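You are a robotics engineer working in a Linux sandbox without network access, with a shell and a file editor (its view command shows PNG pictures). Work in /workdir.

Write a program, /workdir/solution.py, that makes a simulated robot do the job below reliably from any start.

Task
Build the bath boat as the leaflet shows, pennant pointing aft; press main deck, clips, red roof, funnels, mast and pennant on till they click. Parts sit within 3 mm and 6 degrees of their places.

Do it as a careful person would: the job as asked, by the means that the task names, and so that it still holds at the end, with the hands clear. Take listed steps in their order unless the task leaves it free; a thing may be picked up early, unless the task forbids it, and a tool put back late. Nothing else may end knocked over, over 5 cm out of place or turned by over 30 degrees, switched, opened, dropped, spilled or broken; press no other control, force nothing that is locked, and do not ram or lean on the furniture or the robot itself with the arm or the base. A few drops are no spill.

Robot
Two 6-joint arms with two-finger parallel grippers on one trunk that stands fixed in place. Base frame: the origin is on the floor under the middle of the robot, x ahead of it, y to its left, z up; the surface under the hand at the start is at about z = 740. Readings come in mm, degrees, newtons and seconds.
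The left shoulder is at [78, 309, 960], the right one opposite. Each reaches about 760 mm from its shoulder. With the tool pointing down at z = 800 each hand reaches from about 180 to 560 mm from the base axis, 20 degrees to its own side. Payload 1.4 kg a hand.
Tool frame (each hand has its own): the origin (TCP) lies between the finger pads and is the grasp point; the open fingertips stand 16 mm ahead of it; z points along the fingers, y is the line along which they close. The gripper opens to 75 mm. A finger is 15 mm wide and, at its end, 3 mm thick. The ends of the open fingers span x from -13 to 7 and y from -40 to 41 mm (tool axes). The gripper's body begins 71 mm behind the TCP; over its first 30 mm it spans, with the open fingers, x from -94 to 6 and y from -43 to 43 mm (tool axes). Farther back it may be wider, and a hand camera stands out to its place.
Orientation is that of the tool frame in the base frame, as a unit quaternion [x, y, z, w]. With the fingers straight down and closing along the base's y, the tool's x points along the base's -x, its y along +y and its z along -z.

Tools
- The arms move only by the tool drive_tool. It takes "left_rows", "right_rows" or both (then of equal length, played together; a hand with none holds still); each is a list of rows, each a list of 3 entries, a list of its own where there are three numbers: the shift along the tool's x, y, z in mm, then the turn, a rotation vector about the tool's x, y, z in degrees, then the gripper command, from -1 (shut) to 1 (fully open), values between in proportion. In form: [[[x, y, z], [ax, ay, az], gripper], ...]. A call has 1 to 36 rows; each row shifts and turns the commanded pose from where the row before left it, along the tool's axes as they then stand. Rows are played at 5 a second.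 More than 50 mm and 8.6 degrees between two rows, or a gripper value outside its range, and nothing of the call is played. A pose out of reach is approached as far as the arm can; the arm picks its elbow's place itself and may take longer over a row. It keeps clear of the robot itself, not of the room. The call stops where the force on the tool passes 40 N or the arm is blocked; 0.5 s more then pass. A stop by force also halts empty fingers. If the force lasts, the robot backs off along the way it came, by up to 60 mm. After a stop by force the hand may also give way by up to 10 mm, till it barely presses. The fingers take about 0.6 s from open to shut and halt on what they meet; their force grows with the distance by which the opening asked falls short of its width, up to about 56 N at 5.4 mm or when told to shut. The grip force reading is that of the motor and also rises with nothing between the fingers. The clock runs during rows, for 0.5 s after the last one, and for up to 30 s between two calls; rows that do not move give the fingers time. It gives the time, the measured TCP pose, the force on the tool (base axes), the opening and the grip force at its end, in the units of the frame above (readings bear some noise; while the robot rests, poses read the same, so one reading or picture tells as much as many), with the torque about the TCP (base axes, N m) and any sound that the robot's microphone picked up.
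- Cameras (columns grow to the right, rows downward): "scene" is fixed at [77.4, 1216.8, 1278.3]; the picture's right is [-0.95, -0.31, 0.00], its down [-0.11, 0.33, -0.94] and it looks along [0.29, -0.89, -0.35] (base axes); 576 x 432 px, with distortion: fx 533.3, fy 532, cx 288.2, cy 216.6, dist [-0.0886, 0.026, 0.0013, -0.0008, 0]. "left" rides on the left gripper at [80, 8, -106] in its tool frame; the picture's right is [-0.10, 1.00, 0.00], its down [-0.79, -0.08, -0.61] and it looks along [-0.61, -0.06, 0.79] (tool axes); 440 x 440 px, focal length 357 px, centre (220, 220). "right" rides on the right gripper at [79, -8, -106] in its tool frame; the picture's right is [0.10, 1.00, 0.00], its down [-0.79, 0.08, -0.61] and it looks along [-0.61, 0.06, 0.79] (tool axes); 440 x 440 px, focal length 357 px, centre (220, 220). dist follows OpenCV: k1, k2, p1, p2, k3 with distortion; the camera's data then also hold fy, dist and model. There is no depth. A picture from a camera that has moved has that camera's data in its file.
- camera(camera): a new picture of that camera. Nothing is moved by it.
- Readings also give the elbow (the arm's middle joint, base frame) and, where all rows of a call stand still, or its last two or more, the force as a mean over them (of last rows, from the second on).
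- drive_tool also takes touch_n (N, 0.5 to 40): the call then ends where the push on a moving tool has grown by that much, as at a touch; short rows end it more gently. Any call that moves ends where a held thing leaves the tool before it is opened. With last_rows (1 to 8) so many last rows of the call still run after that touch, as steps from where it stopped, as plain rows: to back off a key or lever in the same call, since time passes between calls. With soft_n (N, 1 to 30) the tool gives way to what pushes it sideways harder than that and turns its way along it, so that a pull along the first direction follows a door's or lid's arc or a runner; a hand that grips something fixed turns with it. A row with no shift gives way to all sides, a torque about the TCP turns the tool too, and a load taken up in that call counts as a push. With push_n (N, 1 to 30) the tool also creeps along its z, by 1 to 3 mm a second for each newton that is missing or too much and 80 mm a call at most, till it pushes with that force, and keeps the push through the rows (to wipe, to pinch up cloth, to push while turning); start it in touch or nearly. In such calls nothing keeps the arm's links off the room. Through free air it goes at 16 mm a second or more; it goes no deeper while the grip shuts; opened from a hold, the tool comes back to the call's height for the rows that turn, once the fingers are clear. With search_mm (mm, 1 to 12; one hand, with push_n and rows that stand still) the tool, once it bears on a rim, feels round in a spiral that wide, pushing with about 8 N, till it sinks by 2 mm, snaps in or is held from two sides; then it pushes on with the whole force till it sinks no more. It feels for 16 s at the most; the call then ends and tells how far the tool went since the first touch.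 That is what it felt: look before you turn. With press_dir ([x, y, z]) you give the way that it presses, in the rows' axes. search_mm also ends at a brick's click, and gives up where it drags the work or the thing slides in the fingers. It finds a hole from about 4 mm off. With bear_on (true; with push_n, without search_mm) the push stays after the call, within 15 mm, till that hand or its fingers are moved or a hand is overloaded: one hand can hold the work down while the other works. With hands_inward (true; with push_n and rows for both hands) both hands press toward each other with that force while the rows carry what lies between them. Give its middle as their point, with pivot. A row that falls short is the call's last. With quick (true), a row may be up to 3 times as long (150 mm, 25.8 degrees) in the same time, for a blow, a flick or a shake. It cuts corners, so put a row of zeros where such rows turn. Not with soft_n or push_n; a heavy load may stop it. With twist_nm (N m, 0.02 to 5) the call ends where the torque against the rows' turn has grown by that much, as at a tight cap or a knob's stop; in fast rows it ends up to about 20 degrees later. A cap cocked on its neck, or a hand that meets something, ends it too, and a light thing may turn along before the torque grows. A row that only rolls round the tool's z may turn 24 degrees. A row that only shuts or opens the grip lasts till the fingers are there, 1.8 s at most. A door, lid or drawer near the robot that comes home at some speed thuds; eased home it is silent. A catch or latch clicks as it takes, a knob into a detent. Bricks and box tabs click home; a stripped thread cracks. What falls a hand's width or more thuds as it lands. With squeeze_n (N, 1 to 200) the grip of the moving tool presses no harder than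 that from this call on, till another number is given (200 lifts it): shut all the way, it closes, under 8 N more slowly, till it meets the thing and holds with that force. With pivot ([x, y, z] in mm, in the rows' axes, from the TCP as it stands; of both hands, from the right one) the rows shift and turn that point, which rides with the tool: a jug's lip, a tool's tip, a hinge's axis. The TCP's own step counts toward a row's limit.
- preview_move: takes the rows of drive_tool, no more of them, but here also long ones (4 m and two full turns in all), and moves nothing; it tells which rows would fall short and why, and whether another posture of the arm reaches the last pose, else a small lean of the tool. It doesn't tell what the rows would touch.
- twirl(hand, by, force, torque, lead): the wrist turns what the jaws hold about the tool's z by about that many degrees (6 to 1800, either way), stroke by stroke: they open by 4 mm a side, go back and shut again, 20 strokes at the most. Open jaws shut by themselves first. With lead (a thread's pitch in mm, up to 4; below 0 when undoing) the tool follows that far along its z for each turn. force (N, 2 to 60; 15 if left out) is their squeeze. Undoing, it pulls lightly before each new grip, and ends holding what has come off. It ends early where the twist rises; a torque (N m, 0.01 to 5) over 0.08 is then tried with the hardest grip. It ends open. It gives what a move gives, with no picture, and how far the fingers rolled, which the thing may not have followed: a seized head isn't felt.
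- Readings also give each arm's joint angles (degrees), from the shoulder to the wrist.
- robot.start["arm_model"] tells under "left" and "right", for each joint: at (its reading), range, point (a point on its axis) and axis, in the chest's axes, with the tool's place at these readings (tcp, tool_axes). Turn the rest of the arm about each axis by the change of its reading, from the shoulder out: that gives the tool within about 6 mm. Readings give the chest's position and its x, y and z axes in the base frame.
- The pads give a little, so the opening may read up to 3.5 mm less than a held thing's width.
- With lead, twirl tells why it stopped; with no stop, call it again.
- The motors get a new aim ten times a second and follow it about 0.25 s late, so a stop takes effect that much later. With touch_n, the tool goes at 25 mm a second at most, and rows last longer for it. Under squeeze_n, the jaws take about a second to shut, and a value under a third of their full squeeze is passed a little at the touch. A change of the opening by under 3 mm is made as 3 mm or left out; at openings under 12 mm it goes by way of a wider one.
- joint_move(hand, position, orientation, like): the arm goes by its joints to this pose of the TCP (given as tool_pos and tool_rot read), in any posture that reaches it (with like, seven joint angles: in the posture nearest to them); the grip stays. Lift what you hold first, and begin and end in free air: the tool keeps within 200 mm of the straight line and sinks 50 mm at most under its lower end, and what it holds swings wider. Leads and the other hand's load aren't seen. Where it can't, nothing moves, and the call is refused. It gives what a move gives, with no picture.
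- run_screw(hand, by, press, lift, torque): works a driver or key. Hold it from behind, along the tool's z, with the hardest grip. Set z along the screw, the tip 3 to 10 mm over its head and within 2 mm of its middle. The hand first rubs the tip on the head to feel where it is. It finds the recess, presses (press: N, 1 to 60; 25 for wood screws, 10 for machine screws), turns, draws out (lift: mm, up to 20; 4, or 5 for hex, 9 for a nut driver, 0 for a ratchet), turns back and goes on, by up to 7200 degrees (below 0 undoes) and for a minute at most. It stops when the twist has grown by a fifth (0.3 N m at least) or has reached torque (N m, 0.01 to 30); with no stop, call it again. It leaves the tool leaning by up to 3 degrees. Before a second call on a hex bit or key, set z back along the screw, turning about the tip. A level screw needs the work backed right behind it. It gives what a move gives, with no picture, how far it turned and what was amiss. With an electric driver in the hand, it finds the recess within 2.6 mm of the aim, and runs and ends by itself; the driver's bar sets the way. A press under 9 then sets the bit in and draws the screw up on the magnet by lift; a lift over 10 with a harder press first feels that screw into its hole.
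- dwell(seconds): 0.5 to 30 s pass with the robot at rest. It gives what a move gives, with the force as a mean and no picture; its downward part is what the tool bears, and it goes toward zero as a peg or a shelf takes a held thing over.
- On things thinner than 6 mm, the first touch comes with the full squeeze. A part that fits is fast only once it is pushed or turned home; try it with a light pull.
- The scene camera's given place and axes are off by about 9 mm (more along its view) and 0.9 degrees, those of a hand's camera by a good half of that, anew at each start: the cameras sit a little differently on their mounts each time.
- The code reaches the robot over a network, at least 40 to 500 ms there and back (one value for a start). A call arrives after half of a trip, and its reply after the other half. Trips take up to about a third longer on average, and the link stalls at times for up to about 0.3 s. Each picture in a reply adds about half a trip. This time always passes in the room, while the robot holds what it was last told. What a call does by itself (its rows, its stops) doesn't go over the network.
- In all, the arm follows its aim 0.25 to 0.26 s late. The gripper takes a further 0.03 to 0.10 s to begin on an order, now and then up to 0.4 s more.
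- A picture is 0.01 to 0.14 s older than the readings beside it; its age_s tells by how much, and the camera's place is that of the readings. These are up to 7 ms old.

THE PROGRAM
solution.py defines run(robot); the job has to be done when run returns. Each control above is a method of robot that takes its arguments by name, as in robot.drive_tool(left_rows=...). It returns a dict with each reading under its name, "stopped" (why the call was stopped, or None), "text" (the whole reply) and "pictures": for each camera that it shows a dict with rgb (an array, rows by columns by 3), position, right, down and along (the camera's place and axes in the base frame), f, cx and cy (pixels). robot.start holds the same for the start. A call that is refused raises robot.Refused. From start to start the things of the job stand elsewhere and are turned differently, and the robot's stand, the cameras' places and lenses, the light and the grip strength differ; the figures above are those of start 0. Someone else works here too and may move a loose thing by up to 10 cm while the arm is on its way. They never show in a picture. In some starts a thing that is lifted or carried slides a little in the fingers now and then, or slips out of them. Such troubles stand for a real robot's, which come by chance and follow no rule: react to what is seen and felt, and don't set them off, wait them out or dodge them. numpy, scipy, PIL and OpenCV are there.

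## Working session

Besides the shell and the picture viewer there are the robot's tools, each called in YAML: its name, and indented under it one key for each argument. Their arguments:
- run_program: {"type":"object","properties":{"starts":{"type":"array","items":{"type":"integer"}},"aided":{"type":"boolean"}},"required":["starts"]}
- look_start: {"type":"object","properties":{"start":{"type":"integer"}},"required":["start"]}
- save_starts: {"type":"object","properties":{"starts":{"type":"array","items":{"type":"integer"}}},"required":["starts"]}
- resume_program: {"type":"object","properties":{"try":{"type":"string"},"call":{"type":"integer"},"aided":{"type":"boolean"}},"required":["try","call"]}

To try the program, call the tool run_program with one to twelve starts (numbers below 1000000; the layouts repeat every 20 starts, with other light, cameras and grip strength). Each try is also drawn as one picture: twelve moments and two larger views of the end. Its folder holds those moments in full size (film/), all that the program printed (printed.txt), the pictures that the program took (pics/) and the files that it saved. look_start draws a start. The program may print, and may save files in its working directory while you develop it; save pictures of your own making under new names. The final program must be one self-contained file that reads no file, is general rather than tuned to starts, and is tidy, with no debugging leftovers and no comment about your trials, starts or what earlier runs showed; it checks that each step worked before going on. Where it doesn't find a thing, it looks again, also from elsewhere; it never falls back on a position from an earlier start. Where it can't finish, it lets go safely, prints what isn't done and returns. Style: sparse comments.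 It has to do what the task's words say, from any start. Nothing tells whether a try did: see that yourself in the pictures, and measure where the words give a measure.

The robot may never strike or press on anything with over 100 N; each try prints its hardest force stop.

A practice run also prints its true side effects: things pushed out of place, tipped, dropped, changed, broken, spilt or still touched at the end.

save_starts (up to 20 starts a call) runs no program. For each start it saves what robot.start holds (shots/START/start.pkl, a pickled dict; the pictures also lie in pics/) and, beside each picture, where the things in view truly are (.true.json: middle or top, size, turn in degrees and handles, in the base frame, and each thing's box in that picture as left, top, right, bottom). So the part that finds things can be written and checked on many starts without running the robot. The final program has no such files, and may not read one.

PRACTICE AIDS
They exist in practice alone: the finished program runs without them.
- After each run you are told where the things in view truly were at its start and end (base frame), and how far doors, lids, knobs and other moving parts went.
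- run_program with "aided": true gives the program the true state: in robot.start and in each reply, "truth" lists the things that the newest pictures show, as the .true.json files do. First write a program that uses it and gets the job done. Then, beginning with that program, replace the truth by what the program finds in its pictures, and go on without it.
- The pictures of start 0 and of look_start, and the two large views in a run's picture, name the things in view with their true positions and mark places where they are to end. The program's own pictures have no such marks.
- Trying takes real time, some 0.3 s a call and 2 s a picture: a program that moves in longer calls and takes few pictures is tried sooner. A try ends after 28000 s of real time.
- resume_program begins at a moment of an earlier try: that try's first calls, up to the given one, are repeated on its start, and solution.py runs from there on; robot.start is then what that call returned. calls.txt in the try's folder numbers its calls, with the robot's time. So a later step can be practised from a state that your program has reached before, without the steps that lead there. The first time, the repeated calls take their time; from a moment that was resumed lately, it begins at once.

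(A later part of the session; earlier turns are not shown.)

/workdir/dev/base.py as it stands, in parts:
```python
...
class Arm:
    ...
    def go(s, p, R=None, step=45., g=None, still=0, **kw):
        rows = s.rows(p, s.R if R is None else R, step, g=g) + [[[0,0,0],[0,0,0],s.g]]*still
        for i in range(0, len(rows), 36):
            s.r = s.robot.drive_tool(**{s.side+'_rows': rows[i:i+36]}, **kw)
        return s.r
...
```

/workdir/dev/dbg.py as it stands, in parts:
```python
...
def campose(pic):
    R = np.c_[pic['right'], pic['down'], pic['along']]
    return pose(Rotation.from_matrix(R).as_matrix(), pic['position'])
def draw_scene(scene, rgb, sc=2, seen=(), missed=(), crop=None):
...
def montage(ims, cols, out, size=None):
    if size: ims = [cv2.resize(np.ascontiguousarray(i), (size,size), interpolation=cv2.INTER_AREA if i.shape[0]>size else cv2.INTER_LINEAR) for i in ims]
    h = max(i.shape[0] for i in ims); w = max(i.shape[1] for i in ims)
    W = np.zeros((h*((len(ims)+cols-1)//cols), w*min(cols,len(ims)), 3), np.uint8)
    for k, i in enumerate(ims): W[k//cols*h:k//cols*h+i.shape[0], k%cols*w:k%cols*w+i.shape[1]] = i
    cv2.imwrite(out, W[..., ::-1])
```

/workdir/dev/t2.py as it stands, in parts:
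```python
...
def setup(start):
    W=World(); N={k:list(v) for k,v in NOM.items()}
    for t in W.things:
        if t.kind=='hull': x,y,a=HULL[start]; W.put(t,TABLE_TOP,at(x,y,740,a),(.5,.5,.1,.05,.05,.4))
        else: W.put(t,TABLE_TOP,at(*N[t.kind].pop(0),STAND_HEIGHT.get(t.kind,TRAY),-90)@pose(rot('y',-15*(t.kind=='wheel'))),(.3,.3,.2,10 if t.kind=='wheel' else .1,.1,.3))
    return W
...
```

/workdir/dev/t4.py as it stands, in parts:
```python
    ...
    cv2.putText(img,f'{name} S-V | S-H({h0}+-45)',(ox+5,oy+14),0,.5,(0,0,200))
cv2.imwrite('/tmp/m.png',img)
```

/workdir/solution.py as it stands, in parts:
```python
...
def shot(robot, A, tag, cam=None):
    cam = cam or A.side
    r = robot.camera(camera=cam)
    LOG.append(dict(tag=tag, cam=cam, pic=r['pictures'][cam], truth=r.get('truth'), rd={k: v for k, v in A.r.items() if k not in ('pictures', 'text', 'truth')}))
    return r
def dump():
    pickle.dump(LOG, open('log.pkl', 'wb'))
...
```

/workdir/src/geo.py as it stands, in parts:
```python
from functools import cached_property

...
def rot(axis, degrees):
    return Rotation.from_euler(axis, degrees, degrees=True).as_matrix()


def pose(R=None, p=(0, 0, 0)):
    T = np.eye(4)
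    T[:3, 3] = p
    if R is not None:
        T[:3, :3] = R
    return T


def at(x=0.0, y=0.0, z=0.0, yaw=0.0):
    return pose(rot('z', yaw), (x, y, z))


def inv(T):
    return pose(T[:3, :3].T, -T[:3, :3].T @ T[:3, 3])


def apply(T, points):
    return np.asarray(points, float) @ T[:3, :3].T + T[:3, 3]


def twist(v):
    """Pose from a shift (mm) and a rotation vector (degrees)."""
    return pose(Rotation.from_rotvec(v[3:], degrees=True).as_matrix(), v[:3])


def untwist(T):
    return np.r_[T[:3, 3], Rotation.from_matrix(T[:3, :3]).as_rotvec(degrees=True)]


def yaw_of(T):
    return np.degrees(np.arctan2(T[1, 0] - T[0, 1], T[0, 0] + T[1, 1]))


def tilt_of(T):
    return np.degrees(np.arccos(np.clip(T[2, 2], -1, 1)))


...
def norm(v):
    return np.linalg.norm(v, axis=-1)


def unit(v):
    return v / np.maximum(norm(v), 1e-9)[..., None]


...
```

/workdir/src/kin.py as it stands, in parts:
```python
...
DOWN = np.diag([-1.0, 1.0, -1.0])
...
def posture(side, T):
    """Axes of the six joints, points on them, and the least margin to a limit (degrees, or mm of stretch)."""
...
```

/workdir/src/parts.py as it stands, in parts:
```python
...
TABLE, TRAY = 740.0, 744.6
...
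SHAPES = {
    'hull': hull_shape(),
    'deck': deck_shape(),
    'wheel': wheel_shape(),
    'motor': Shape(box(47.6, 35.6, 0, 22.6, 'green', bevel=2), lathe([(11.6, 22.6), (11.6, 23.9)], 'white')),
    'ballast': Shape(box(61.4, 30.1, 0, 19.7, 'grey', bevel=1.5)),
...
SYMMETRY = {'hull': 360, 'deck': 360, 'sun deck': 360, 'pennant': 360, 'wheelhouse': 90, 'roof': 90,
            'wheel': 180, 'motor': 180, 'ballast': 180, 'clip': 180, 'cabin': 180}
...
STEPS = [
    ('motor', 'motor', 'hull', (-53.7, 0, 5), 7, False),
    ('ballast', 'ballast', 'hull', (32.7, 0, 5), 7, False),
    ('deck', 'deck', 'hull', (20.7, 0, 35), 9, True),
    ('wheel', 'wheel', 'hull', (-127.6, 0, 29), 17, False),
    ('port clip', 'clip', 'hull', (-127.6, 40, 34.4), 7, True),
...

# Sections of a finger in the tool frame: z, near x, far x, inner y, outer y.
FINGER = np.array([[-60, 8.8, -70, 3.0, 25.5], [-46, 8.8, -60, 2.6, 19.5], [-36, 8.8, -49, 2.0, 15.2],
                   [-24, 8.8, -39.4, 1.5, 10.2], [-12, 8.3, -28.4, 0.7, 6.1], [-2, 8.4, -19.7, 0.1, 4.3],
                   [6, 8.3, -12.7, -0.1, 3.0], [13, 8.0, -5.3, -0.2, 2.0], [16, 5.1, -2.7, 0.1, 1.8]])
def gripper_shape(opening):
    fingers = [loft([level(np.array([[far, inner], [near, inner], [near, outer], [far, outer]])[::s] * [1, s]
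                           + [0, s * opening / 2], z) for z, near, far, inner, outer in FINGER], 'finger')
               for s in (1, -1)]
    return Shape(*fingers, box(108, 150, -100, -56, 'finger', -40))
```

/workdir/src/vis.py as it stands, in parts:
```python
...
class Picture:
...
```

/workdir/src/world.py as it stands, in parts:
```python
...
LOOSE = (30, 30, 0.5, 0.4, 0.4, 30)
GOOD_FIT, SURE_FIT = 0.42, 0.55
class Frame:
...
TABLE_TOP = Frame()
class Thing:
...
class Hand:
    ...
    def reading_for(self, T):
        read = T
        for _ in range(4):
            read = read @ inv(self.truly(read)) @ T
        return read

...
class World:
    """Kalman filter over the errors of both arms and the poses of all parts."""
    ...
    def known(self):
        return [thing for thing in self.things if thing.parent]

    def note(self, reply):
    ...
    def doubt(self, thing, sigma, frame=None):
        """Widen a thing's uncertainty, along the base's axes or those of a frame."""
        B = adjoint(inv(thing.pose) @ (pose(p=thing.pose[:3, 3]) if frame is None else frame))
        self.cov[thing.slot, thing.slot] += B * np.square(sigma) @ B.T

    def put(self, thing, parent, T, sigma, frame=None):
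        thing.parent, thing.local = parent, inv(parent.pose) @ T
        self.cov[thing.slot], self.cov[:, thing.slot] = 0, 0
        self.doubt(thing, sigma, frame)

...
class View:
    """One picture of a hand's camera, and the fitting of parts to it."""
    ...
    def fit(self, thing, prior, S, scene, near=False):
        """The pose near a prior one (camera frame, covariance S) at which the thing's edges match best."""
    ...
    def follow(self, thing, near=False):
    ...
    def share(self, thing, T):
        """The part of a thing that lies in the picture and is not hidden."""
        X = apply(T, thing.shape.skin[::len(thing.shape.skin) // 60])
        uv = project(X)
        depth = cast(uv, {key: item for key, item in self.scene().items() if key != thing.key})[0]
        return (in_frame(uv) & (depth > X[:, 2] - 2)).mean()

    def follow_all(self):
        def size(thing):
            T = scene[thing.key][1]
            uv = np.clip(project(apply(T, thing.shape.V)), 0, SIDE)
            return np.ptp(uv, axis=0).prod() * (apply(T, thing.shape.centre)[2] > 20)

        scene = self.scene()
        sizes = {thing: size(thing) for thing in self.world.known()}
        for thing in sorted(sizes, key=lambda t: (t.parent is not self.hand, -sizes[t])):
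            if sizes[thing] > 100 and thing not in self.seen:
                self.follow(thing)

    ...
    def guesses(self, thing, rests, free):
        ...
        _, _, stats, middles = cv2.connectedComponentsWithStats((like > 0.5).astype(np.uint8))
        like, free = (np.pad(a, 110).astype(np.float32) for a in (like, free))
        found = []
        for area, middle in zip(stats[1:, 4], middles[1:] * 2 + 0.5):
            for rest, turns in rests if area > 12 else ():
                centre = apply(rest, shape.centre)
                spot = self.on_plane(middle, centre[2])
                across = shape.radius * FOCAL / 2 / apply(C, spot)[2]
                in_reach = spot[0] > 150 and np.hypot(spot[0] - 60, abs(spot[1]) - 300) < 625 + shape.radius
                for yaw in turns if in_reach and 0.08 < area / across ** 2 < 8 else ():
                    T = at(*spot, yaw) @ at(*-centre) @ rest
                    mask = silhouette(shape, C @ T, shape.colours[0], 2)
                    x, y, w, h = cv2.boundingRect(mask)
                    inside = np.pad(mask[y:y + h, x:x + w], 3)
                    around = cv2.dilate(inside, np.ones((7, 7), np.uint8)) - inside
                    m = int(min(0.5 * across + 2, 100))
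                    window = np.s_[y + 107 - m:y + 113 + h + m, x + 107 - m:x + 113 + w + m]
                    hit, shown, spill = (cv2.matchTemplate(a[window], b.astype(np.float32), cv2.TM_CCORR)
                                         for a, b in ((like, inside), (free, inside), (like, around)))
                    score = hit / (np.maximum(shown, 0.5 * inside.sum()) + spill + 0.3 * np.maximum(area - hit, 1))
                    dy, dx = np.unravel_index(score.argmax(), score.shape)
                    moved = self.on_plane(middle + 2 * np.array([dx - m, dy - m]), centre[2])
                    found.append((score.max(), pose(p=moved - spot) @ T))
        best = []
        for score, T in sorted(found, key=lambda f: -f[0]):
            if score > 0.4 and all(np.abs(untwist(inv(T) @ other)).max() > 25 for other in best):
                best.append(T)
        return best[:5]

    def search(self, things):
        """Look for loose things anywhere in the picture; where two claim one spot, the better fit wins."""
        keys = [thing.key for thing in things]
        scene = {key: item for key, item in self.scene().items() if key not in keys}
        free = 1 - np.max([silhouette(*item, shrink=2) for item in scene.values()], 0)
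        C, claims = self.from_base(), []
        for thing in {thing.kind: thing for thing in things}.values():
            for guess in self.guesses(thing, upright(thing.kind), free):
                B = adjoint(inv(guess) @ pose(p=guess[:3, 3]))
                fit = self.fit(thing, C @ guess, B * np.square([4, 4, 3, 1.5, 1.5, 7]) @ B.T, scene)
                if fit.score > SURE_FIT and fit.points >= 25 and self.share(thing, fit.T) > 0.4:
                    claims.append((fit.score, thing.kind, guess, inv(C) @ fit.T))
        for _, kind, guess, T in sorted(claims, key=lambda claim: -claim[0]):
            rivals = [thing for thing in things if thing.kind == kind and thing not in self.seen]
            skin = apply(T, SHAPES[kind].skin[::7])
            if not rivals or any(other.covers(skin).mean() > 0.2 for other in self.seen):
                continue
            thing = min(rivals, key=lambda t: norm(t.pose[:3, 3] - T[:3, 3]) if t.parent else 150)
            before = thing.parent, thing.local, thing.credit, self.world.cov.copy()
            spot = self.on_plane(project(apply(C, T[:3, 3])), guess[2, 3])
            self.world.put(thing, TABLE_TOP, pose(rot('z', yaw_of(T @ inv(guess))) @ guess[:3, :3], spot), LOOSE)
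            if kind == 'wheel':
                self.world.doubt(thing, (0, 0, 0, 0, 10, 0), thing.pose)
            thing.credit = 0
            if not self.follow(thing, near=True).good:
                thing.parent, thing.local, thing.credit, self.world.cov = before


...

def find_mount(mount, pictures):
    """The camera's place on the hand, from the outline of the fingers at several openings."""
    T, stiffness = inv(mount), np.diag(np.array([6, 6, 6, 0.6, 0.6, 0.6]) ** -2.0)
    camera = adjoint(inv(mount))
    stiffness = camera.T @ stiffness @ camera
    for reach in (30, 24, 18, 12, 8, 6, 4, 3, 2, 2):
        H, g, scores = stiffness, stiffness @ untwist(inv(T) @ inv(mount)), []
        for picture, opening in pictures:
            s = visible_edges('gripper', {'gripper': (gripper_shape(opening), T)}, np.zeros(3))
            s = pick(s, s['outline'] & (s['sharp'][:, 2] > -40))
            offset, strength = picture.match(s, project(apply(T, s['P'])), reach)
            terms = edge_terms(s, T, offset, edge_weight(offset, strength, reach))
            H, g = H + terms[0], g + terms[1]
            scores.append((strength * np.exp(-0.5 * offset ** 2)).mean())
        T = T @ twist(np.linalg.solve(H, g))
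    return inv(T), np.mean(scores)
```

```bash
cd /workdir/src; export OMP_NUM_THREADS=1 OPENBLAS_NUM_THREADS=1; python3 - <<'E'
s=open('world.py').read()
s=s.replace("if fit.score > SURE_FIT and fit.points >= 25 and self.share(thing, fit.T) > 0.4:","if fit.score > SURE_FIT and fit.points >= 40 and self.share(thing, fit.T) > (0.3 if thing.shape.radius > 100 else 0.6):")
s=s.replace("""                in_reach = spot[0] > 150 and""","""                in_reach = spot[0] > 150 and across > 6 and""")
s=s.replace("if score > 0.4 and all","if score > 0.45 and all")
s=s.replace("""            if sizes[thing] > 100 and thing not in self.seen:
                self.follow(thing)""","""            if sizes[thing] > 400 and thing not in self.seen:
                if thing.parent is TABLE_TOP:
                    self.world.doubt(thing, (0.15, 0.15, 0, 0, 0, 12 / thing.shape.radius))
                self.follow(thing)""")
open('world.py','w').write(s)
s=open('parts.py').read()
s=s.replace("# Sections of a finger","""# Ways to hold a part: where the fingertips go, the width there, and the headings of the hand in the part's frame.
ALONG, ACROSS, AROUND = (90, -90), (0, 180), tuple(range(-180, 180, 15))
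GRIPS = {
    'hull': [((-98.6, 0, 33), 2.4, ALONG)],
    'motor': [((0, 0, 10), 47.6, ALONG), ((0, 0, 10), 35.6, ACROSS)],
    'ballast': [((0, 0, 10), 61.4, ALONG), ((0, 0, 10), 30.1, ACROSS)],
    'deck': [((-32, 0, 8), 67.6, ALONG), ((-12, 0, 8), 40.8, ACROSS)],
    'wheel': [((0, 0, 10), 3, ALONG)],
    'clip': [((0, 0, 10), 25.4, ALONG), ((0, 0, 10), 11.6, ACROSS)],
    'cabin': [((0, 0, 13), 48.7, ACROSS)],
    'sun deck': [((20, 0, 15), 26.6, ALONG), ((0, 0, 4), 55.3, ACROSS)],
    'life ring': [((0, 0, 2.8), 32.6, AROUND)],
    'wheelhouse': [((0, 0, 12), 35.5, ALONG + ACROSS)],
    'roof': [((0, 0, 3.5), 42.3, ALONG + ACROSS)],
    'mast': [((0, 0, z), 11.6, AROUND) for z in (32, 48)],
    'funnel': [((0, 0, z), 20, AROUND) for z in (24, 38)],
    'pennant': [((0, 0, 4), 14, (0, 15, -15, 180, 165, -165))],
    'crown': [((0, 0, 3), 24.8, AROUND)],
    **{colour + ' sailor': [((0, 0, 9), 22, AROUND)] for colour in ('orange', 'green', 'blue')},
}

# Sections of a finger""")
open('parts.py','w').write(s)
E
cat > plan.py <<'E'
from world import *

FINGERTIP = np.array([0.5, 0.0, 16.0])


def raised(T, by):
    return pose(p=(0, 0, by)) @ T


def facing(heading, pitch):
    return rot('z', heading) @ rot('y', -pitch) @ DOWN


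def box_gap(points, low, high):
    return np.maximum(np.subtract(low, points), np.subtract(points, high)).max(1)


def clearance(hand, T, points, opening, closed=None, load=None):
    """Least distance from the gripper at pose T, and from its load, to the points and to the table."""
    corners = np.array([[5.1, 3, 16], [-2.7, 3, 16], [8, 4, 13], [-94, 30, -60], [12, 30, -60]]) + [0, opening / 2, 0]
    lens = apply(hand.mount, np.array([[x, y, z] for x in (-26, 26) for y in (-26, 26) for z in (-30, 5)]))
    gaps = [apply(T, np.vstack([corners, corners * [1, -1, 1], lens]))[:, 2].min() - TRAY]
    if load is not None:
        gaps.append(apply(T @ load.local, load.shape.V)[:, 2].min() - TRAY)
    p = apply(inv(T), points[points[:, 2] > min(gaps) + TRAY - 30])
    if len(p):
        x, y, z = p[:, 0], np.abs(p[:, 1]), p[:, 2]
        far, outer = np.interp(z, FINGER[:, 0], FINGER[:, 2]), np.interp(z, FINGER[:, 0], FINGER[:, 4])
        inner = (opening if closed is None else closed) / 2
        gaps.append(np.max([z - 16, x - 8.5, (far - x) * 0.74, inner - y, (y - opening / 2 - outer) * 0.95], 0).min())
        gaps.append(box_gap(p, (-94, -65, -200), (12, 65, -60)).min())
        gaps.append(box_gap(apply(inv(hand.mount), p), (-26, -26, -30), (26, 26, 5)).min())
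        if load is not None:
            gaps.append(box_gap(apply(inv(load.local), p), load.shape.V.min(0), load.shape.V.max(0)).min())
    return min(gaps)


def obstacles(world, without=(), near=None):
    things = [t for t in world.known() if t not in without and not isinstance(t.parent, Hand)]
    points = np.vstack([np.zeros((0, 3))] + [apply(t.pose, t.shape.skin) for t in things])
    return points if near is None else points[norm(points - near[:3, 3]) < 190]


def margin(hand, T):
    return posture(hand.side, hand.reading_for(T))[2]


def sweep(side, start, end):
    """Poses from one to the other, on an arc about the arm's base and without a turn past the wrist's stop."""
    base = np.array([60.0, 300.0 if side == 'left' else -300.0, 0.0])

    def polar(T):
        x, y, z = T[:3, 3] - base
        heading = np.degrees(np.arctan2(y, x))
        R = rot('z', -heading) @ T[:3, :3] @ DOWN
        lean = Rotation.from_matrix(R @ rot('z', -yaw_of(R))).as_rotvec(degrees=True)
        return np.r_[np.hypot(x, y), z, heading, yaw_of(R), lean]

    def cartesian(q):
        R = Rotation.from_rotvec(q[4:], degrees=True).as_matrix() @ rot('z', q[3]) @ DOWN
        return at(*base, q[2]) @ pose(R, (q[0], 0, q[1]))

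    a, b = polar(start), polar(end)
    n = int(max(norm(start[:3, 3] - end[:3, 3]) / 30, norm((b - a)[3:]) / 12)) + 1
    return [cartesian(a + (b - a) * k / n) for k in range(1, n + 1)]


def route(world, hand, goal, load=None, opening=75):
    """Up, over and down, as low as keeps the hand and its load clear of everything."""
    points = obstacles(world)
    for height in np.arange(min(hand.pose[2, 3], goal[2, 3]), 1040, 12):
        start, end = (raised(T, max(height - T[2, 3], 0)) for T in (hand.pose, goal))
        path = [start] + sweep(hand.side, start, end)
        if all(clearance(hand, T, points, opening, 0, load) > 11 for T in path):
            break
    return path + [goal]


def viewpoint(world, hand, spot, distance=270, turn=0, load=None):
    """A pose from which a spot shows just below the fingers, or None."""
    base = (60, 300 if hand.side == 'left' else -300)
    heading = np.degrees(np.arctan2(spot[1] - base[1], spot[0] - base[0])) + turn
    points = obstacles(world)
    for pitch in range(10, 50, 5):
        R = facing(heading, pitch)
        T = pose(R, spot - R @ apply(hand.mount, distance * unit(np.array([0, -0.32, 1]))))
        if margin(hand, T) > 10 and clearance(hand, T, points, 75, 0, load) > 20:
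            return T
    return None


class Grasp:
    def __init__(self, hand, hold, width, opening, spin, cost):
        self.hand, self.hold, self.width, self.opening, self.spin, self.cost = hand, hold, width, opening, spin, cost


def plan_grasp(world, thing, goal, spins=(0,)):
    """The best way for either hand to hold a thing both where it is and where it is to go."""
    ends = thing.pose, goal
    others = [obstacles(world, [thing], T) for T in ends]
    options = []
    for rank, (point, width, headings) in enumerate(GRIPS[thing.kind]):
        for heading, pitch, hand in product(headings, range(-5, 50, 5), world.hands.values()):
            R = facing(heading, pitch)
            hold = pose(R, point - R @ FINGERTIP)
            room = posture(hand.side, thing.pose @ hold)[2]
            for spin in spins if room > 0 else ():
                least = min(room, posture(hand.side, goal @ at(yaw=spin) @ hold)[2])
                if least > 0:
                    cost = rank + abs(pitch - 8) / 15 + 60 / (least + 5) + abs(spin) / 60
                    options.append(Grasp(hand, hold, width, min(width + 14, 75), spin, cost))
    best = None
    for grasp in sorted(options, key=lambda g: g.cost):
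        if best and grasp.cost > best.cost:
            break
        tools = thing.pose @ grasp.hold, goal @ at(yaw=grasp.spin) @ grasp.hold
        if min(margin(grasp.hand, raised(T, by)) for T in tools for by in (0, 45)) < 5:
            continue
        gap = min(clearance(grasp.hand, raised(T, by), points, grasp.opening, grasp.width - 3) + 5 * (by > 0)
                  for T, points in zip(tools, others) for by in (0, 20))
        grasp.cost += 0.6 * max(6 - gap, 0)
        grasp.gap = gap
        if gap > 0.5 and (best is None or grasp.cost < best.cost):
            best = grasp
    return best
E
sed -i 's/^from functools import cached_property/from functools import cached_property\nfrom itertools import product/' geo.py
cd ../dev; cat > t5.py <<'E'
import sys; sys.path.insert(0,'../src')
from plan import *
from t2 import setup
import pickle,time
np.set_printoptions(precision=1,suppress=True,linewidth=200)
W=setup(0); L=pickle.load(open('../runs/007_start0/log.pkl','rb')); W.note(L[0]['rd'])
from dbg import campose
for side,h in W.hands.items():
    l=[l for l in L if l['cam']==side][0]; W.note(l['rd']); h.mount=inv(h.read)@campose(l['pic'])
def show(name,g,t,goal,t0):
    if not g: print(name,None); return
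    R=t.pose@g.hold
    print(name.ljust(17),g.hand.side,'yaw',round(yaw_of(R[:3,:3]@DOWN)),'pitch',round(180-tilt_of(g.hold)),'spin',g.spin,'w',g.width,'z',apply(g.hold,FINGERTIP)[2].round(),'gap',round(g.gap,1),'margins',round(margin(g.hand,R)),round(margin(g.hand,goal@at(yaw=g.spin)@g.hold)),'cost',round(g.cost,1),'t',round(time.time()-t0,1))
goal=at(float(sys.argv[1]),float(sys.argv[2]),740,-90); t0=time.time(); show('hull',plan_grasp(W,W.hull,goal),W.hull,goal,t0); W.put(W.hull,TABLE_TOP,goal,[1]*6); N={'hull':W.hull}
for (name,kind,on,place,depth,click),t in zip(STEPS,W.things[1:]):
    if kind=='wheel': t.local=at(450,272,774.4,-90)
    goal=N[on].pose@at(*place); t0=time.time()
    g=plan_grasp(W,t,goal,(0,) if kind in SYMMETRY or 'sailor' in kind else (0,30,-30,60,-60)); show(name,g,t,goal,t0)
    W.put(t,N[on],goal,[1]*6); N[name]=t
st=pickle.load(open('../shots/0/start.pkl','rb'))['pictures']['scene']; C=campose(st)
for uv in ((416,250),(400,340),(388,420)):
    r=C[:3,:3]@[(uv[0]-288)/533,(uv[1]-216)/533,1]; print(C[:3,3]+r*(740-C[2,3])/r[2])
E
python3 t5.py 325 15
```

```text
hull              left yaw -1 pitch 10 spin 0 w 2.4 z 33.0 gap 27.6 margins 37 61 cost 1.6 t 0.3
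motor             left yaw 0 pitch 0 spin 0 w 47.6 z 10.0 gap 3.0 margins 45 49 cost 3.5 t 0.3
ballast           left yaw 0 pitch 0 spin 0 w 61.4 z 10.0 gap 3.0 margins 42 40 cost 3.7 t 0.1
deck              left yaw 0 pitch 30 spin 0 w 67.6 z 8.0 gap 5.7 margins 48 47 cost 2.8 t 0.0
wheel             left yaw 0 pitch 10 spin 0 w 3 z 10.0 gap 15.6 margins 53 62 cost 1.2 t 0.0
port clip None
starboard clip    left yaw 0 pitch 10 spin 0 w 25.4 z 10.0 gap 1.8 margins 44 63 cost 3.9 t 0.1
cabin             left yaw -90 pitch 0 spin 0 w 48.7 z 13.0 gap 2.5 margins 15 39 cost 5.7 t 0.0
sun deck          right yaw 0 pitch 35 spin 0 w 26.6 z 15.0 gap 2.8 margins 48 41 cost 5.0 t 0.0
life ring         right yaw 90 pitch 5 spin 0 w 32.6 z 3.0 gap 2.0 margins 24 31 cost 4.7 t 1.9
wheelhouse        right yaw 0 pitch 30 spin 0 w 35.5 z 12.0 gap 1.7 margins 38 46 cost 5.4 t 0.0
roof              right yaw 0 pitch 30 spin 0 w 42.3 z 4.0 gap 1.2 margins 38 46 cost 5.7 t 0.0
orange sailor     right yaw -30 pitch 0 spin 0 w 22 z 9.0 gap 4.5 margins 47 46 cost 2.6 t 0.8
green sailor      right yaw 60 pitch 10 spin 0 w 22 z 9.0 gap 2.7 margins 56 33 cost 3.7 t 1.2
blue sailor       right yaw 60 pitch 5 spin 0 w 22 z 9.0 gap 3.5 margins 53 31 cost 3.3 t 0.7
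mast              right yaw 0 pitch 15 spin 0 w 11.6 z 32.0 gap 7.4 margins 42 58 cost 1.8 t 0.2
port funnel       right yaw 75 pitch 30 spin 0 w 20 z 24.0 gap 5.7 margins 43 52 cost 2.9 t 0.5
starboard funnel  right yaw 45 pitch 25 spin 0 w 20 z 24.0 gap 5.8 margins 55 69 cost 2.2 t 0.3
pennant           right yaw 75 pitch 10 spin 0 w 14 z 4.0 gap 2.3 margins 42 43 cost 3.6 t 0.1
port crown        right yaw 45 pitch 10 spin 0 w 24.8 z 3.0 gap 2.2 margins 46 42 cost 3.7 t 2.3
starboard crown   right yaw 45 pitch 10 spin 0 w 24.8 z 3.0 gap 2.2 margins 49 46 cost 3.6 t 1.7
[148.1 -29.8 740. ]
[138.3 380.7 740. ]
[130.2 590.2 740. ]
```

```bash
cd /workdir/src; export OMP_NUM_THREADS=1 OPENBLAS_NUM_THREADS=1; sed -i "s/    'clip': \[((0, 0, 10), 25.4, ALONG), ((0, 0, 10), 11.6, ACROSS)\],/    'clip': [((0, y, 10), 25.4, ALONG) for y in (0, 3.5, -3.5)],/" parts.py
cat > job.py <<'E'
from plan import *

SHUT = -1.0
SLIP = (0.7, 0.1, 0.7, 0.3, 1.5, 0.3)
BERTH = at(325, 15, TABLE, -90)


def grip_for(opening):
    return float(np.clip(opening / 37.5 - 1, -1, 1))


class Builder:
    def __init__(self, robot):
        self.robot, self.world = robot, World()
        self.world.note(robot.start)
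        self.reply = robot.start
        self.grips = {side: 1.0 for side in self.world.hands}
        self.named = {'hull': self.world.hull}

    def load(self, hand):
        return next((thing for thing in self.world.things if thing.parent is hand), None)

    def drive(self, hand, path=(), grip=None, step=40, rest=0, **options):
        """Move through true poses in straight lines, then stand still for some rows."""
        if grip is not None:
            self.grips[hand.side] = grip
        grip, rows, here = self.grips[hand.side], [], hand.read
        for target in map(hand.reading_for, path):
            move = untwist(inv(here) @ target)
            n = int(max(norm(move[:3]) / step, norm(move[3:]) / 8)) + 1
            shift = move[:3] / n
            for _ in range(n if norm(move) > 0.05 else 0):
                rows.append([shift.tolist(), (move[3:] / n).tolist(), grip])
                shift = shift @ twist(move / n)[:3, :3]
            here = target
        rows += [[[0, 0, 0], [0, 0, 0], grip]] * max(rest, not rows)
        for k in range(0, len(rows), 36):
            self.reply = self.robot.drive_tool(**{hand.side + '_rows': rows[k:k + 36]}, **options)
            self.world.note(self.reply)
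            if self.reply['stopped']:
                break
        return self.reply

    def settle(self, hand, target, tolerance=0.5, tries=3):
        for _ in range(tries):
            error = untwist(inv(hand.pose) @ target)
            if norm(error[:3]) < tolerance and norm(error[3:]) < 0.6:
                break
            self.drive(hand, [target])

    def travel(self, hand, goal, grip=None):
        load = self.load(hand)
        path = route(self.world, hand, goal, load, hand.opening if load else 75)
        return self.drive(hand, path, grip, 35 if load else 45)

    def picture(self, hand):
        return self.robot.camera(camera=hand.side)['pictures'][hand.side]

    def look(self, hand, fresh=()):
        load = self.load(hand)
        if load:
            self.world.doubt(load, SLIP, hand.pose @ at(*FINGERTIP))
        view = View(self.world, hand, self.picture(hand)['rgb'])
        view.follow_all(fresh)
        if fresh:
            view.search(fresh)
        return view

    def calibrate(self, hand):
        sign = 1 if hand.side == 'left' else -1
        self.drive(hand, sweep(hand.side, hand.pose, pose(facing(0, -10), (300, 300 * sign, 900))))
        shots = []
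        for grip in (-1.0, 0.0, 1.0):
            self.drive(hand, grip=grip, rest=1)
            shots.append((self.picture(hand), hand.opening))
        given = shots[-1][0]
        axes = Rotation.from_matrix(np.c_[given['right'], given['down'], given['along']]).as_matrix()
        hand.mount, score = find_mount(inv(hand.read) @ pose(axes, given['position']),
                                       [(Picture(shot['rgb']), opening) for shot, opening in shots])
        return score

    def park(self, hand):
        sign = 1 if hand.side == 'left' else -1
        self.travel(hand, pose(facing(0, 5), (330, 360 * sign, 930)), 1.0)

    def survey(self, hand, spots):
        for x, y in spots:
            T = viewpoint(self.world, hand, np.array([x, y, TRAY]))
            if T is not None:
                self.travel(hand, T)
                view = self.look(hand)
                lost = [t for t in self.world.things if not t.parent or (t in view.missed and t.parent is TABLE_TOP)]
                if lost:
                    view.search(lost)
        self.park(hand)

    def take(self, thing, grasp):
        hand = grasp.hand
        self.travel(hand, raised(thing.pose @ grasp.hold, 45), 1.0)
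        view = self.look(hand)
        if thing not in view.seen:
            return False
        self.drive(hand, [raised(thing.pose @ grasp.hold, 25)], grip_for(grasp.opening), rest=1)
        self.drive(hand, [thing.pose @ grasp.hold], step=12)
        self.look(hand)
        self.settle(hand, thing.pose @ grasp.hold, 1.0)
        self.drive(hand, grip=SHUT, rest=4)
        local = inv(hand.pose) @ thing.pose
        point = apply(grasp.hold, FINGERTIP)
        across = local[:3, :3] @ grasp.hold[:3, 1]
        tip = apply(local, point)
        R = Rotation.align_vectors([[0, 1, 0]], [across])[0].as_matrix() @ local[:3, :3]
        self.world.put(thing, hand, hand.pose @ pose(R, tip * [1, 0, 1] - R @ point),
                       (0.5, 0.3, 0.5, 0.8, 1.0, 0.8), hand.pose @ at(*FINGERTIP))
        return True

    def release(self, hand, thing, parent, opening, sigma):
        self.drive(hand, grip=grip_for(opening), rest=3)
        self.world.put(thing, parent, thing.pose, sigma)
        self.drive(hand, [raised(hand.pose, 45)], step=15)

    def berth(self):
        hull = self.world.hull
        grasp = plan_grasp(self.world, hull, BERTH)
        hand = grasp.hand
        self.take(hull, grasp)
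        midway = at(BERTH[0, 3] + 15, hull.pose[1, 3], TABLE, yaw_of(hull.pose))
        self.drive(hand, [raised(T @ inv(hull.local), 1.5) for T in (hull.pose, midway, BERTH)], step=20)
        self.look(hand)
        self.settle(hand, BERTH @ inv(hull.local), 1.0)
        self.release(hand, hull, TABLE_TOP, 20, LOOSE)
        self.world.put(hull, TABLE_TOP, BERTH, (3, 3, 0.3, 0.2, 0.2, 2))
        self.look(hand)

    def fit_part(self, step):
        name, kind, base, place, depth, clicks = step
        world, support = self.world, self.named[base]
        thing = next(t for t in world.known() if t.kind == kind and not t.placed)
        spins = (0,) if kind in SYMMETRY or 'sailor' in kind else (0, 30, -30, 60, -60)
        if kind == 'wheel':
            ups = [thing.local @ pose(rot('y', a)) for a in range(0, 360, 60)]
            thing.local = max(ups, key=lambda T: T[2, 2])
        grasp = plan_grasp(world, thing, support.pose @ at(*place), spins)
        hand = grasp.hand
        for other in world.hands.values():
            if other is not hand and abs(other.pose[1, 3]) < 300:
                self.park(other)
        if not self.take(thing, grasp):
            return False
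        self.drive(hand, [raised(hand.pose, 30)], step=12)
        self.look(hand)

        def tool(lift):
            goal = support.pose @ at(*place, grasp.spin)
            return raised(goal, lift) @ inv(thing.local)

        self.travel(hand, tool(depth + 18))
        world.doubt(world.hull, (0.5, 0.5, 0, 0, 0, 0.3))
        self.look(hand)
        self.drive(hand, [tool(depth + 3)], step=10)
        self.look(hand)
        self.settle(hand, tool(depth + 2.5), 0.4, 4)
        self.drive(hand, [tool(-4)], step=4, touch_n=9)
        self.look(hand)
        if clicks:
            self.drive(hand, [raised(hand.pose, -12)], step=2, touch_n=25)
            self.look(hand)
            self.drive(hand, [raised(hand.pose, 12)], step=4)
        self.release(hand, thing, support, grasp.opening, (1, 1, 2, 2, 2, 2))
        thing.placed, self.named[name] = True, thing
        world.doubt(world.hull, (1.5, 1.5, 0, 0, 0, 1))
        self.drive(hand, grip=1.0)
        self.look(hand)
        return True

    def build(self):
        left, right = self.world.hands.values()
        for hand in (left, right):
            self.calibrate(hand)
        self.survey(right, [(450, -330), (600, -330), (600, -190), (450, -190)])
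        self.survey(left, [(450, 430), (600, 420), (600, 290), (450, 290), (520, 80)])
        self.berth()
        for step in STEPS:
            self.fit_part(step)


def run(robot):
    Builder(robot).build()
E
python3 - <<'E'
s=open('world.py').read()
s=s.replace("def follow_all(self):","def follow_all(self, but=()):").replace("if sizes[thing] > 400 and thing not in self.seen:","if sizes[thing] > 400 and thing not in but:")
open('world.py','w').write(s)
E
cd ../dev; cat > hook.py <<'E'

# ---- debug hooks (dev only)
import pickle, time as _time, traceback, os
np.set_printoptions(precision=1, suppress=True, linewidth=200, sign=' ')
LOG = []
CALLS = [0]
def _st(b):
    w = b.world
    return {t.key: (t.kind, t.pose) for t in w.known()}
def _rel(b, hand):
    t = b.load(hand)
    st = getattr(b, 'dbg_step', None)
    if t and st and t.kind == st[1] and st[2] in b.named:
        T = inv(b.named[st[2]].pose @ at(*st[3])) @ t.pose
        if norm(T[:3, 3]) < 60:
            return 'rel %s' % np.r_[T[:3, 3], Rotation.from_matrix(T[:3, :3]).as_euler('zyx', degrees=True)[::-1]]
    return ''
class _Robot:
    def __init__(s, r): s.r = r; s.start = r.start; s.Refused = r.Refused
    def __getattr__(s, k):
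        f = getattr(s.r, k)
        def g(**kw):
            CALLS[0] += 1
            return f(**kw)
        return g
_drive, _look, _pic = Builder.drive, Builder.look, Builder.picture
def drive(self, hand, path=(), grip=None, *a, **kw):
    path = list(path); p0 = hand.pose
    r = _drive(self, hand, path, grip, *a, **kw)
    s = hand.side
    print('%4d  %s d%s e%s F%s o%.1f %s %s %s %s' % (CALLS[0], s[0], (hand.pose[:3, 3] - p0[:3, 3]), (hand.pose[:3, 3] - path[-1][:3, 3]) if path else '', np.array(r[s + '_contact_force']).round().astype(int), r[s + '_opening'],
          {k: v for k, v in kw.items() if k not in ('step', 'rest')} or '', _rel(self, hand), r['stopped'] or '', {k: v for k, v in r.items() if not k.startswith(('left', 'right', 'chest', 'text', 'time_s', 'stopped', 'pictures', 'truth'))} or ''))
    return r
def picture(self, hand):
    p = _pic(self, hand)
    LOG.append(dict(call=CALLS[0], side=hand.side, rgb=cv2.imencode('.png', p['rgb'])[1], before=pickle.dumps(self.world) if SAVE_WORLD else None))
    return p
def look(self, hand, *a, **kw):
    t0 = _time.process_time(); load = self.load(hand); l0 = load.local if load else None; p0 = hand.pose
    v = _look(self, hand, *a, **kw)
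    LOG[-1].update(view=v)
    _flush(self)
    print('%4d LOOK#%d %s %s MISS%s %s %s %.1fs' % (CALLS[0], len(LOG) - 1, hand.side[0], ' '.join('%s:%d' % (t.key.split()[0][:5], f.score * 100) for t, f in v.seen.items()), [t.key for t in v.missed],
          'slip%s' % untwist(inv(at(*FINGERTIP)) @ load.local @ inv(l0) @ at(*FINGERTIP)) if load and load.parent is hand else '', _rel(self, hand), _time.process_time() - t0))
    return v
def _flush(b):
    for l in LOG:
        if 'view' in l:
            v = l.pop('view'); h = v.hand
            l.update(things=_st(b), C=h.pose @ h.mount, mount=h.mount, opening=h.opening, seen={t.key: f.score for t, f in v.seen.items()}, missed=[t.key for t in v.missed], step=getattr(b, 'dbg_step', None), read=h.read,
                     held=[t.key for t in b.world.things if t.parent is h], warmth=np.median(h.warmth))
Builder.drive, Builder.look, Builder.picture = drive, look, picture
_fit = Builder.fit_part
def fit_part(self, step, *a, **kw):
    if step[0] == STOP_AT: raise KeyboardInterrupt
    self.dbg_step = step
    pickle.dump({k: v for k, v in self.__dict__.items() if k != 'robot'}, open('ck_%d.pkl' % CALLS[0], 'wb'))
    print('=====', step[0], 'call', CALLS[0], 't', self.reply['time_s'])
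    r = _fit(self, step, *a, **kw)
    if step[0] in self.named: print('   PLACED', step[0], untwist(inv(at(*step[3])) @ self.named[step[0]].local), 'hull', self.world.hull.pose[:3, 3], round(yaw_of(self.world.hull.pose), 1))
    return r
Builder.fit_part = fit_part
_plan = plan_grasp
def plan_grasp(world, thing, *a, **kw):
    g = _plan(world, thing, *a, **kw)
    if g: print('   grasp', thing.key, g.hand.side, 'yaw', round(yaw_of((thing.pose @ g.hold)[:3, :3] @ DOWN)), 'pitch', round(180 - tilt_of(g.hold)), 'spin', g.spin, 'at', apply(g.hold, FINGERTIP), 'gap %.1f' % g.gap, 'thing', thing.pose[:3, 3], round(yaw_of(thing.pose), 1))
    else: print('   grasp NONE', thing.key)
    return g
def run(robot):
    b = Builder(_Robot(robot))
    try:
        if RESUME:
            b.__dict__.update(pickle.load(open(RESUME, 'rb'))); CALLS[0] = int(RESUME.split('_')[-1][:-4])
            b.world.note(robot.start)
            if 'experiment' in globals(): experiment(b)
            else:
                for step in STEPS:
                    if step[0] not in b.named: b.fit_part(step)
        else:
            b.build()
    except KeyboardInterrupt:
        pass
    except Exception:
        print(traceback.format_exc())
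    pickle.dump(LOG, open('log.pkl', 'wb'))
    print('\n' * 60)
E
cat > mk.py <<'E'
"""mk.py [final] [stop=name] [resume=path] [exp=file] : builds ../solution.py"""
import sys,re
a=dict(x.split('=',1) if '=' in x else (x,1) for x in sys.argv[1:])
mods=['geo','vis','parts','kin','world','plan','job']
out=''
for m in mods:
    s=open(f'/workdir/src/{m}.py').read()
    s=re.sub(r'^from (%s) import \*\n'%'|'.join(mods),'',s,flags=re.M).strip('\n')
    out+=s+'\n\n\n'
out=out.rstrip('\n')+'\n'
if 'final' not in a:
    out+=f"\nSTOP_AT={a.get('stop')!r}\nRESUME={a.get('resume')!r}\nSAVE_WORLD={'save' in a}\n"+open('/workdir/dev/hook.py').read()
    out+='''
import sys as _sys, types as _types
_m = _types.ModuleType('solmod'); _m.__dict__.update(globals()); _sys.modules['solmod'] = _m
for _c in [v for v in list(globals().values()) if isinstance(v, type) and v.__module__ == Builder.__module__]: _c.__module__ = 'solmod'
Frame.__reduce__ = lambda s: 'TABLE_TOP'
Thing.__getstate__ = lambda s: {k: v for k, v in s.__dict__.items() if k != 'shape'}
Thing.__setstate__ = lambda s, d: s.__dict__.update(d, shape=SHAPES[d['kind']])
'''
    if 'exp' in a: out+=open(a['exp']).read()
open('/workdir/solution.py','w').write(out)
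compile(out,'solution.py','exec')
E
cat > v.py <<'E'
"""v.py run looks... [s=size] [c=cols] [z=x,y,half] [raw] : montage of logged looks"""
import sys; sys.path.insert(0,'/workdir/src'); sys.path.insert(0,'/workdir/dev')
import pickle,glob
from dbg import *
o=dict(x.split('=') if '=' in x else (x,1) for x in sys.argv[2:] if not x[0].isdigit()); ids=[]
for x in sys.argv[2:]:
    if x[0].isdigit(): ids+=list(range(int(x.split('-')[0]),int(x.split('-')[-1])+1))
L=pickle.load(open(glob.glob(f'/workdir/runs/{sys.argv[1]}*/log.pkl')[0],'rb')); ims=[]
crop=tuple(map(int,o['z'].split(','))) if 'z' in o else None
for i in ids:
    l=L[i]; rgb=cv2.imdecode(l['rgb'],1); scene={}
    if 'C' in l and 'raw' not in o: scene={'gripper':(gripper_shape(l['opening']),inv(l['mount'])),**{k:(SHAPES[kind],inv(l['C'])@T) for k,(kind,T) in l['things'].items()}}
    size=int(o.get('s',380)); im=draw_scene(scene,rgb,max(1,round(size/(2*crop[2] if crop else 440))),l.get('seen',()),l.get('missed',()),crop)
    im=cv2.resize(im,(size,size),interpolation=cv2.INTER_AREA); cv2.putText(im,str(i),(4,18),0,.6,(255,255,0),2); ims.append(im)
montage(ims,int(o.get('c',4)),'/tmp/m.png')
E
python3 mk.py stop=wheel
```

```text
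(no output)
```

run_program:
  starts: [0]

```text
start 0: the program ran to its end; ended at 85 s after 75 calls; force stops 0; side effects: none; picture: runs/009_start0/film.png
truly, at the start (base frame, mm): boat hull middle [522.0, 53.0, 762.0], turned -91.0 degrees; ballast weight middle [423.0, 450.0, 755.0], turned -90.0 degrees; clockwork motor middle [423.0, 365.0, 757.0], turned -90.0 degrees; paddle wheel middle [450.0, 272.0, 775.0], turned -90.0 degrees; saloon cabin middle [500.0, 450.0, 760.0], turned -90.0 degrees; sun deck middle [645.0, -170.0, 757.0], turned -90.0 degrees; wheelhouse middle [645.0, -265.0, 758.0], turned -90.0 degrees; life ring middle [570.0, -340.0, 749.0], turned -90.0 degrees; funnel crown middle [495.0, -150.0, 752.0], turned -90.0 degrees; funnel crown middle [495.0, -210.0, 752.0], turned -90.0 degrees; blue sailor middle [423.0, -330.0, 767.0], turned -90.0 degrees; green sailor middle [423.0, -160.0, 767.0], turned -90.0 degrees; orange sailor middle [423.0, -245.0, 767.0], turned -90.0 degrees; boat deck middle [627.0, 363.0, 755.0], turned -90.0 degrees; axle clip middle [530.0, 385.0, 756.0], turned -90.0 degrees; axle clip middle [530.0, 325.0, 756.0], turned -90.0 degrees
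truly, at the end (base frame, mm): boat hull middle [323.0, 16.0, 762.0], turned -90.0 degrees; ballast weight middle [423.0, 450.0, 755.0], turned -90.0 degrees; clockwork motor middle [323.0, 71.0, 761.0], turned -90.0 degrees; paddle wheel middle [450.0, 272.0, 775.0], turned -90.0 degrees; saloon cabin middle [500.0, 450.0, 760.0], turned -90.0 degrees; sun deck middle [645.0, -170.0, 757.0], turned -90.0 degrees; wheelhouse middle [645.0, -265.0, 758.0], turned -90.0 degrees; life ring middle [570.0, -340.0, 749.0], turned -90.0 degrees; funnel crown middle [495.0, -150.0, 752.0], turned -90.0 degrees; funnel crown middle [495.0, -210.0, 752.0], turned -90.0 degrees; blue sailor middle [423.0, -330.0, 767.0], turned -90.0 degrees; green sailor middle [423.0, -160.0, 767.0], turned -90.0 degrees; orange sailor middle [423.0, -245.0, 767.0], turned -90.0 degrees; boat deck middle [627.0, 363.0, 755.0], turned -90.0 degrees; axle clip middle [530.0, 385.0, 756.0], turned -90.0 degrees; axle clip middle [530.0, 325.0, 756.0], turned -90.0 degrees
1.1 -1.6 -0.6] F[ 0  0  1] o62.1    
  56 LOOK#20 l wheel:45 cabin:68 motor:56 MISS[]   0.1s
  57  l d[ 2.   0.3 -0.3] e[ 0.9 -0.4 -0.3] F[-3  0  1] o62.1    
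  58  l d[-0.2 -0.  -0. ] e[ 0.7 -0.4 -0.3] F[ 2  1  0] o62.1    
  59  l d[-0.6 -0.3  0.5] e F[ 0  1  1] o47.3    
  60  l d[-2.3 -0.2 28.7] e[-2.3 -0.2 -1.3] F[ 2  0 -1] o47.3    
  61 LOOK#21 l motor:72 wheel:42 cabin:86 MISS[] slip[ 0.2  0.   0.3  0.1 -0.1  0.1]  0.1s
  62  l d[ -95.2 -298.7   -0.8] e[-0.9 -1.4  2.2] F[ 0  0  1] o47.3  rel [ 1.5 -0.9 27.2  0.1 -0.3  0. ]  
  63 LOOK#22 l motor:49 hull:59 MISS[] slip[ 0.2  0.  -0.2  0.  -0.2 -0. ] rel [ 0.2  0.9 26.5  0.5 -0.1  0.2] 0.2s
  64  l d[ -0.2   0.4 -16.9] e[ 0.6  0.3 -0.4] F[ 0  0  1] o47.3  rel [-0.3  0.4  9.6 -0.2  0.1  0.1]  
  65 LOOK#23 l motor:45 hull:53 MISS[] slip[-0.3 -0.   0.   0.   2.6  0.1] rel [-0.5  0.4  9.2 -2.7  0.2  0.1] 0.1s
  66  l d[-2.6  0.1 -0.6] e[-1.   0.5 -0.9] F[ 5 -2 -2] o47.3  rel [-0.5 -1.1  8.6 -0.2 -0.1 -0.1]  
  67  l d[ 1.  -1.   1.4] e[ 0.  -0.5  0.5] F[ 0  1 -1] o47.3  rel [ 0.6  0.  10.   0.1 -0.2 -0.2]  
  68  l d[ 1.7 -1.   0.3] e[ 1.7 -1.5  0.8] F[ 1  0  0] o47.3  rel [ 1.5  1.7 10.3  0.1 -0.   0.3]  
  69  l d[-1.5  2.6 -1.2] e[ 0.2  1.1 -0.4] F[ 1 -1  0] o47.3  rel [-1.2  0.   9.1 -0.3  0.3 -0.1]  
  70  l d[-0.5  0.6 -0.5] e[-0.3  1.7 12.6] F[-1  2  1] o47.3 {'touch_n': 9} rel [-1.8 -0.4  8.6 -0.2  0.3 -0.2] stopped in row 3 (left hand): the force on the tool changed by as much as was asked; the commanded pose now lies on the row's line, as far along as the tool got 
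  71 LOOK#24 l motor:48 hull:57 MISS[] slip[ 0.1 -0.   0.3 -0.1  1.4  0.2] rel [-2.5 -0.5  7.9 -1.6  0.5 -0.3] 0.1s
  72  l d[ 0.4 -0.4 -1.1] e F[-1  1  0] o61.2  rel [-2.1  0.1  6.8 -1.3  0.4 -0.2]  
  73  l d[-1.5 -1.3 45.2] e[-1.5 -1.3  0.2] F[ 0  1 -1] o61.2    
  74  l d[ 0.1  0.1  0. ] e F[ 0  0 -1] o75.1    
  75 LOOK#25 l hull:57 motor:50 MISS[]   0.1s
   PLACED motor [-1.9 -0.6  3.5 -1.5  3.3 -1.9] hull [ 324.7   16.2  740.3] -89.9
===== ballast call 75 t 84.6
Traceback (most recent call last):
  File "solution.py", line 1228, in run
    b.build()
    ~~~~~~~^^
  File "solution.py", line 1140, in build
    self.fit_part(step)
    ~~~~~~~~~~~~~^^^^^^
  File "solution.py", line 1207, in fit_part
    r = _fit(self, step, *a, **kw)
  File "solution.py", line 1094, in fit_part
    thing = next(t for t in world.known() if t.kind == kind and not t.placed)
StopIteration
```

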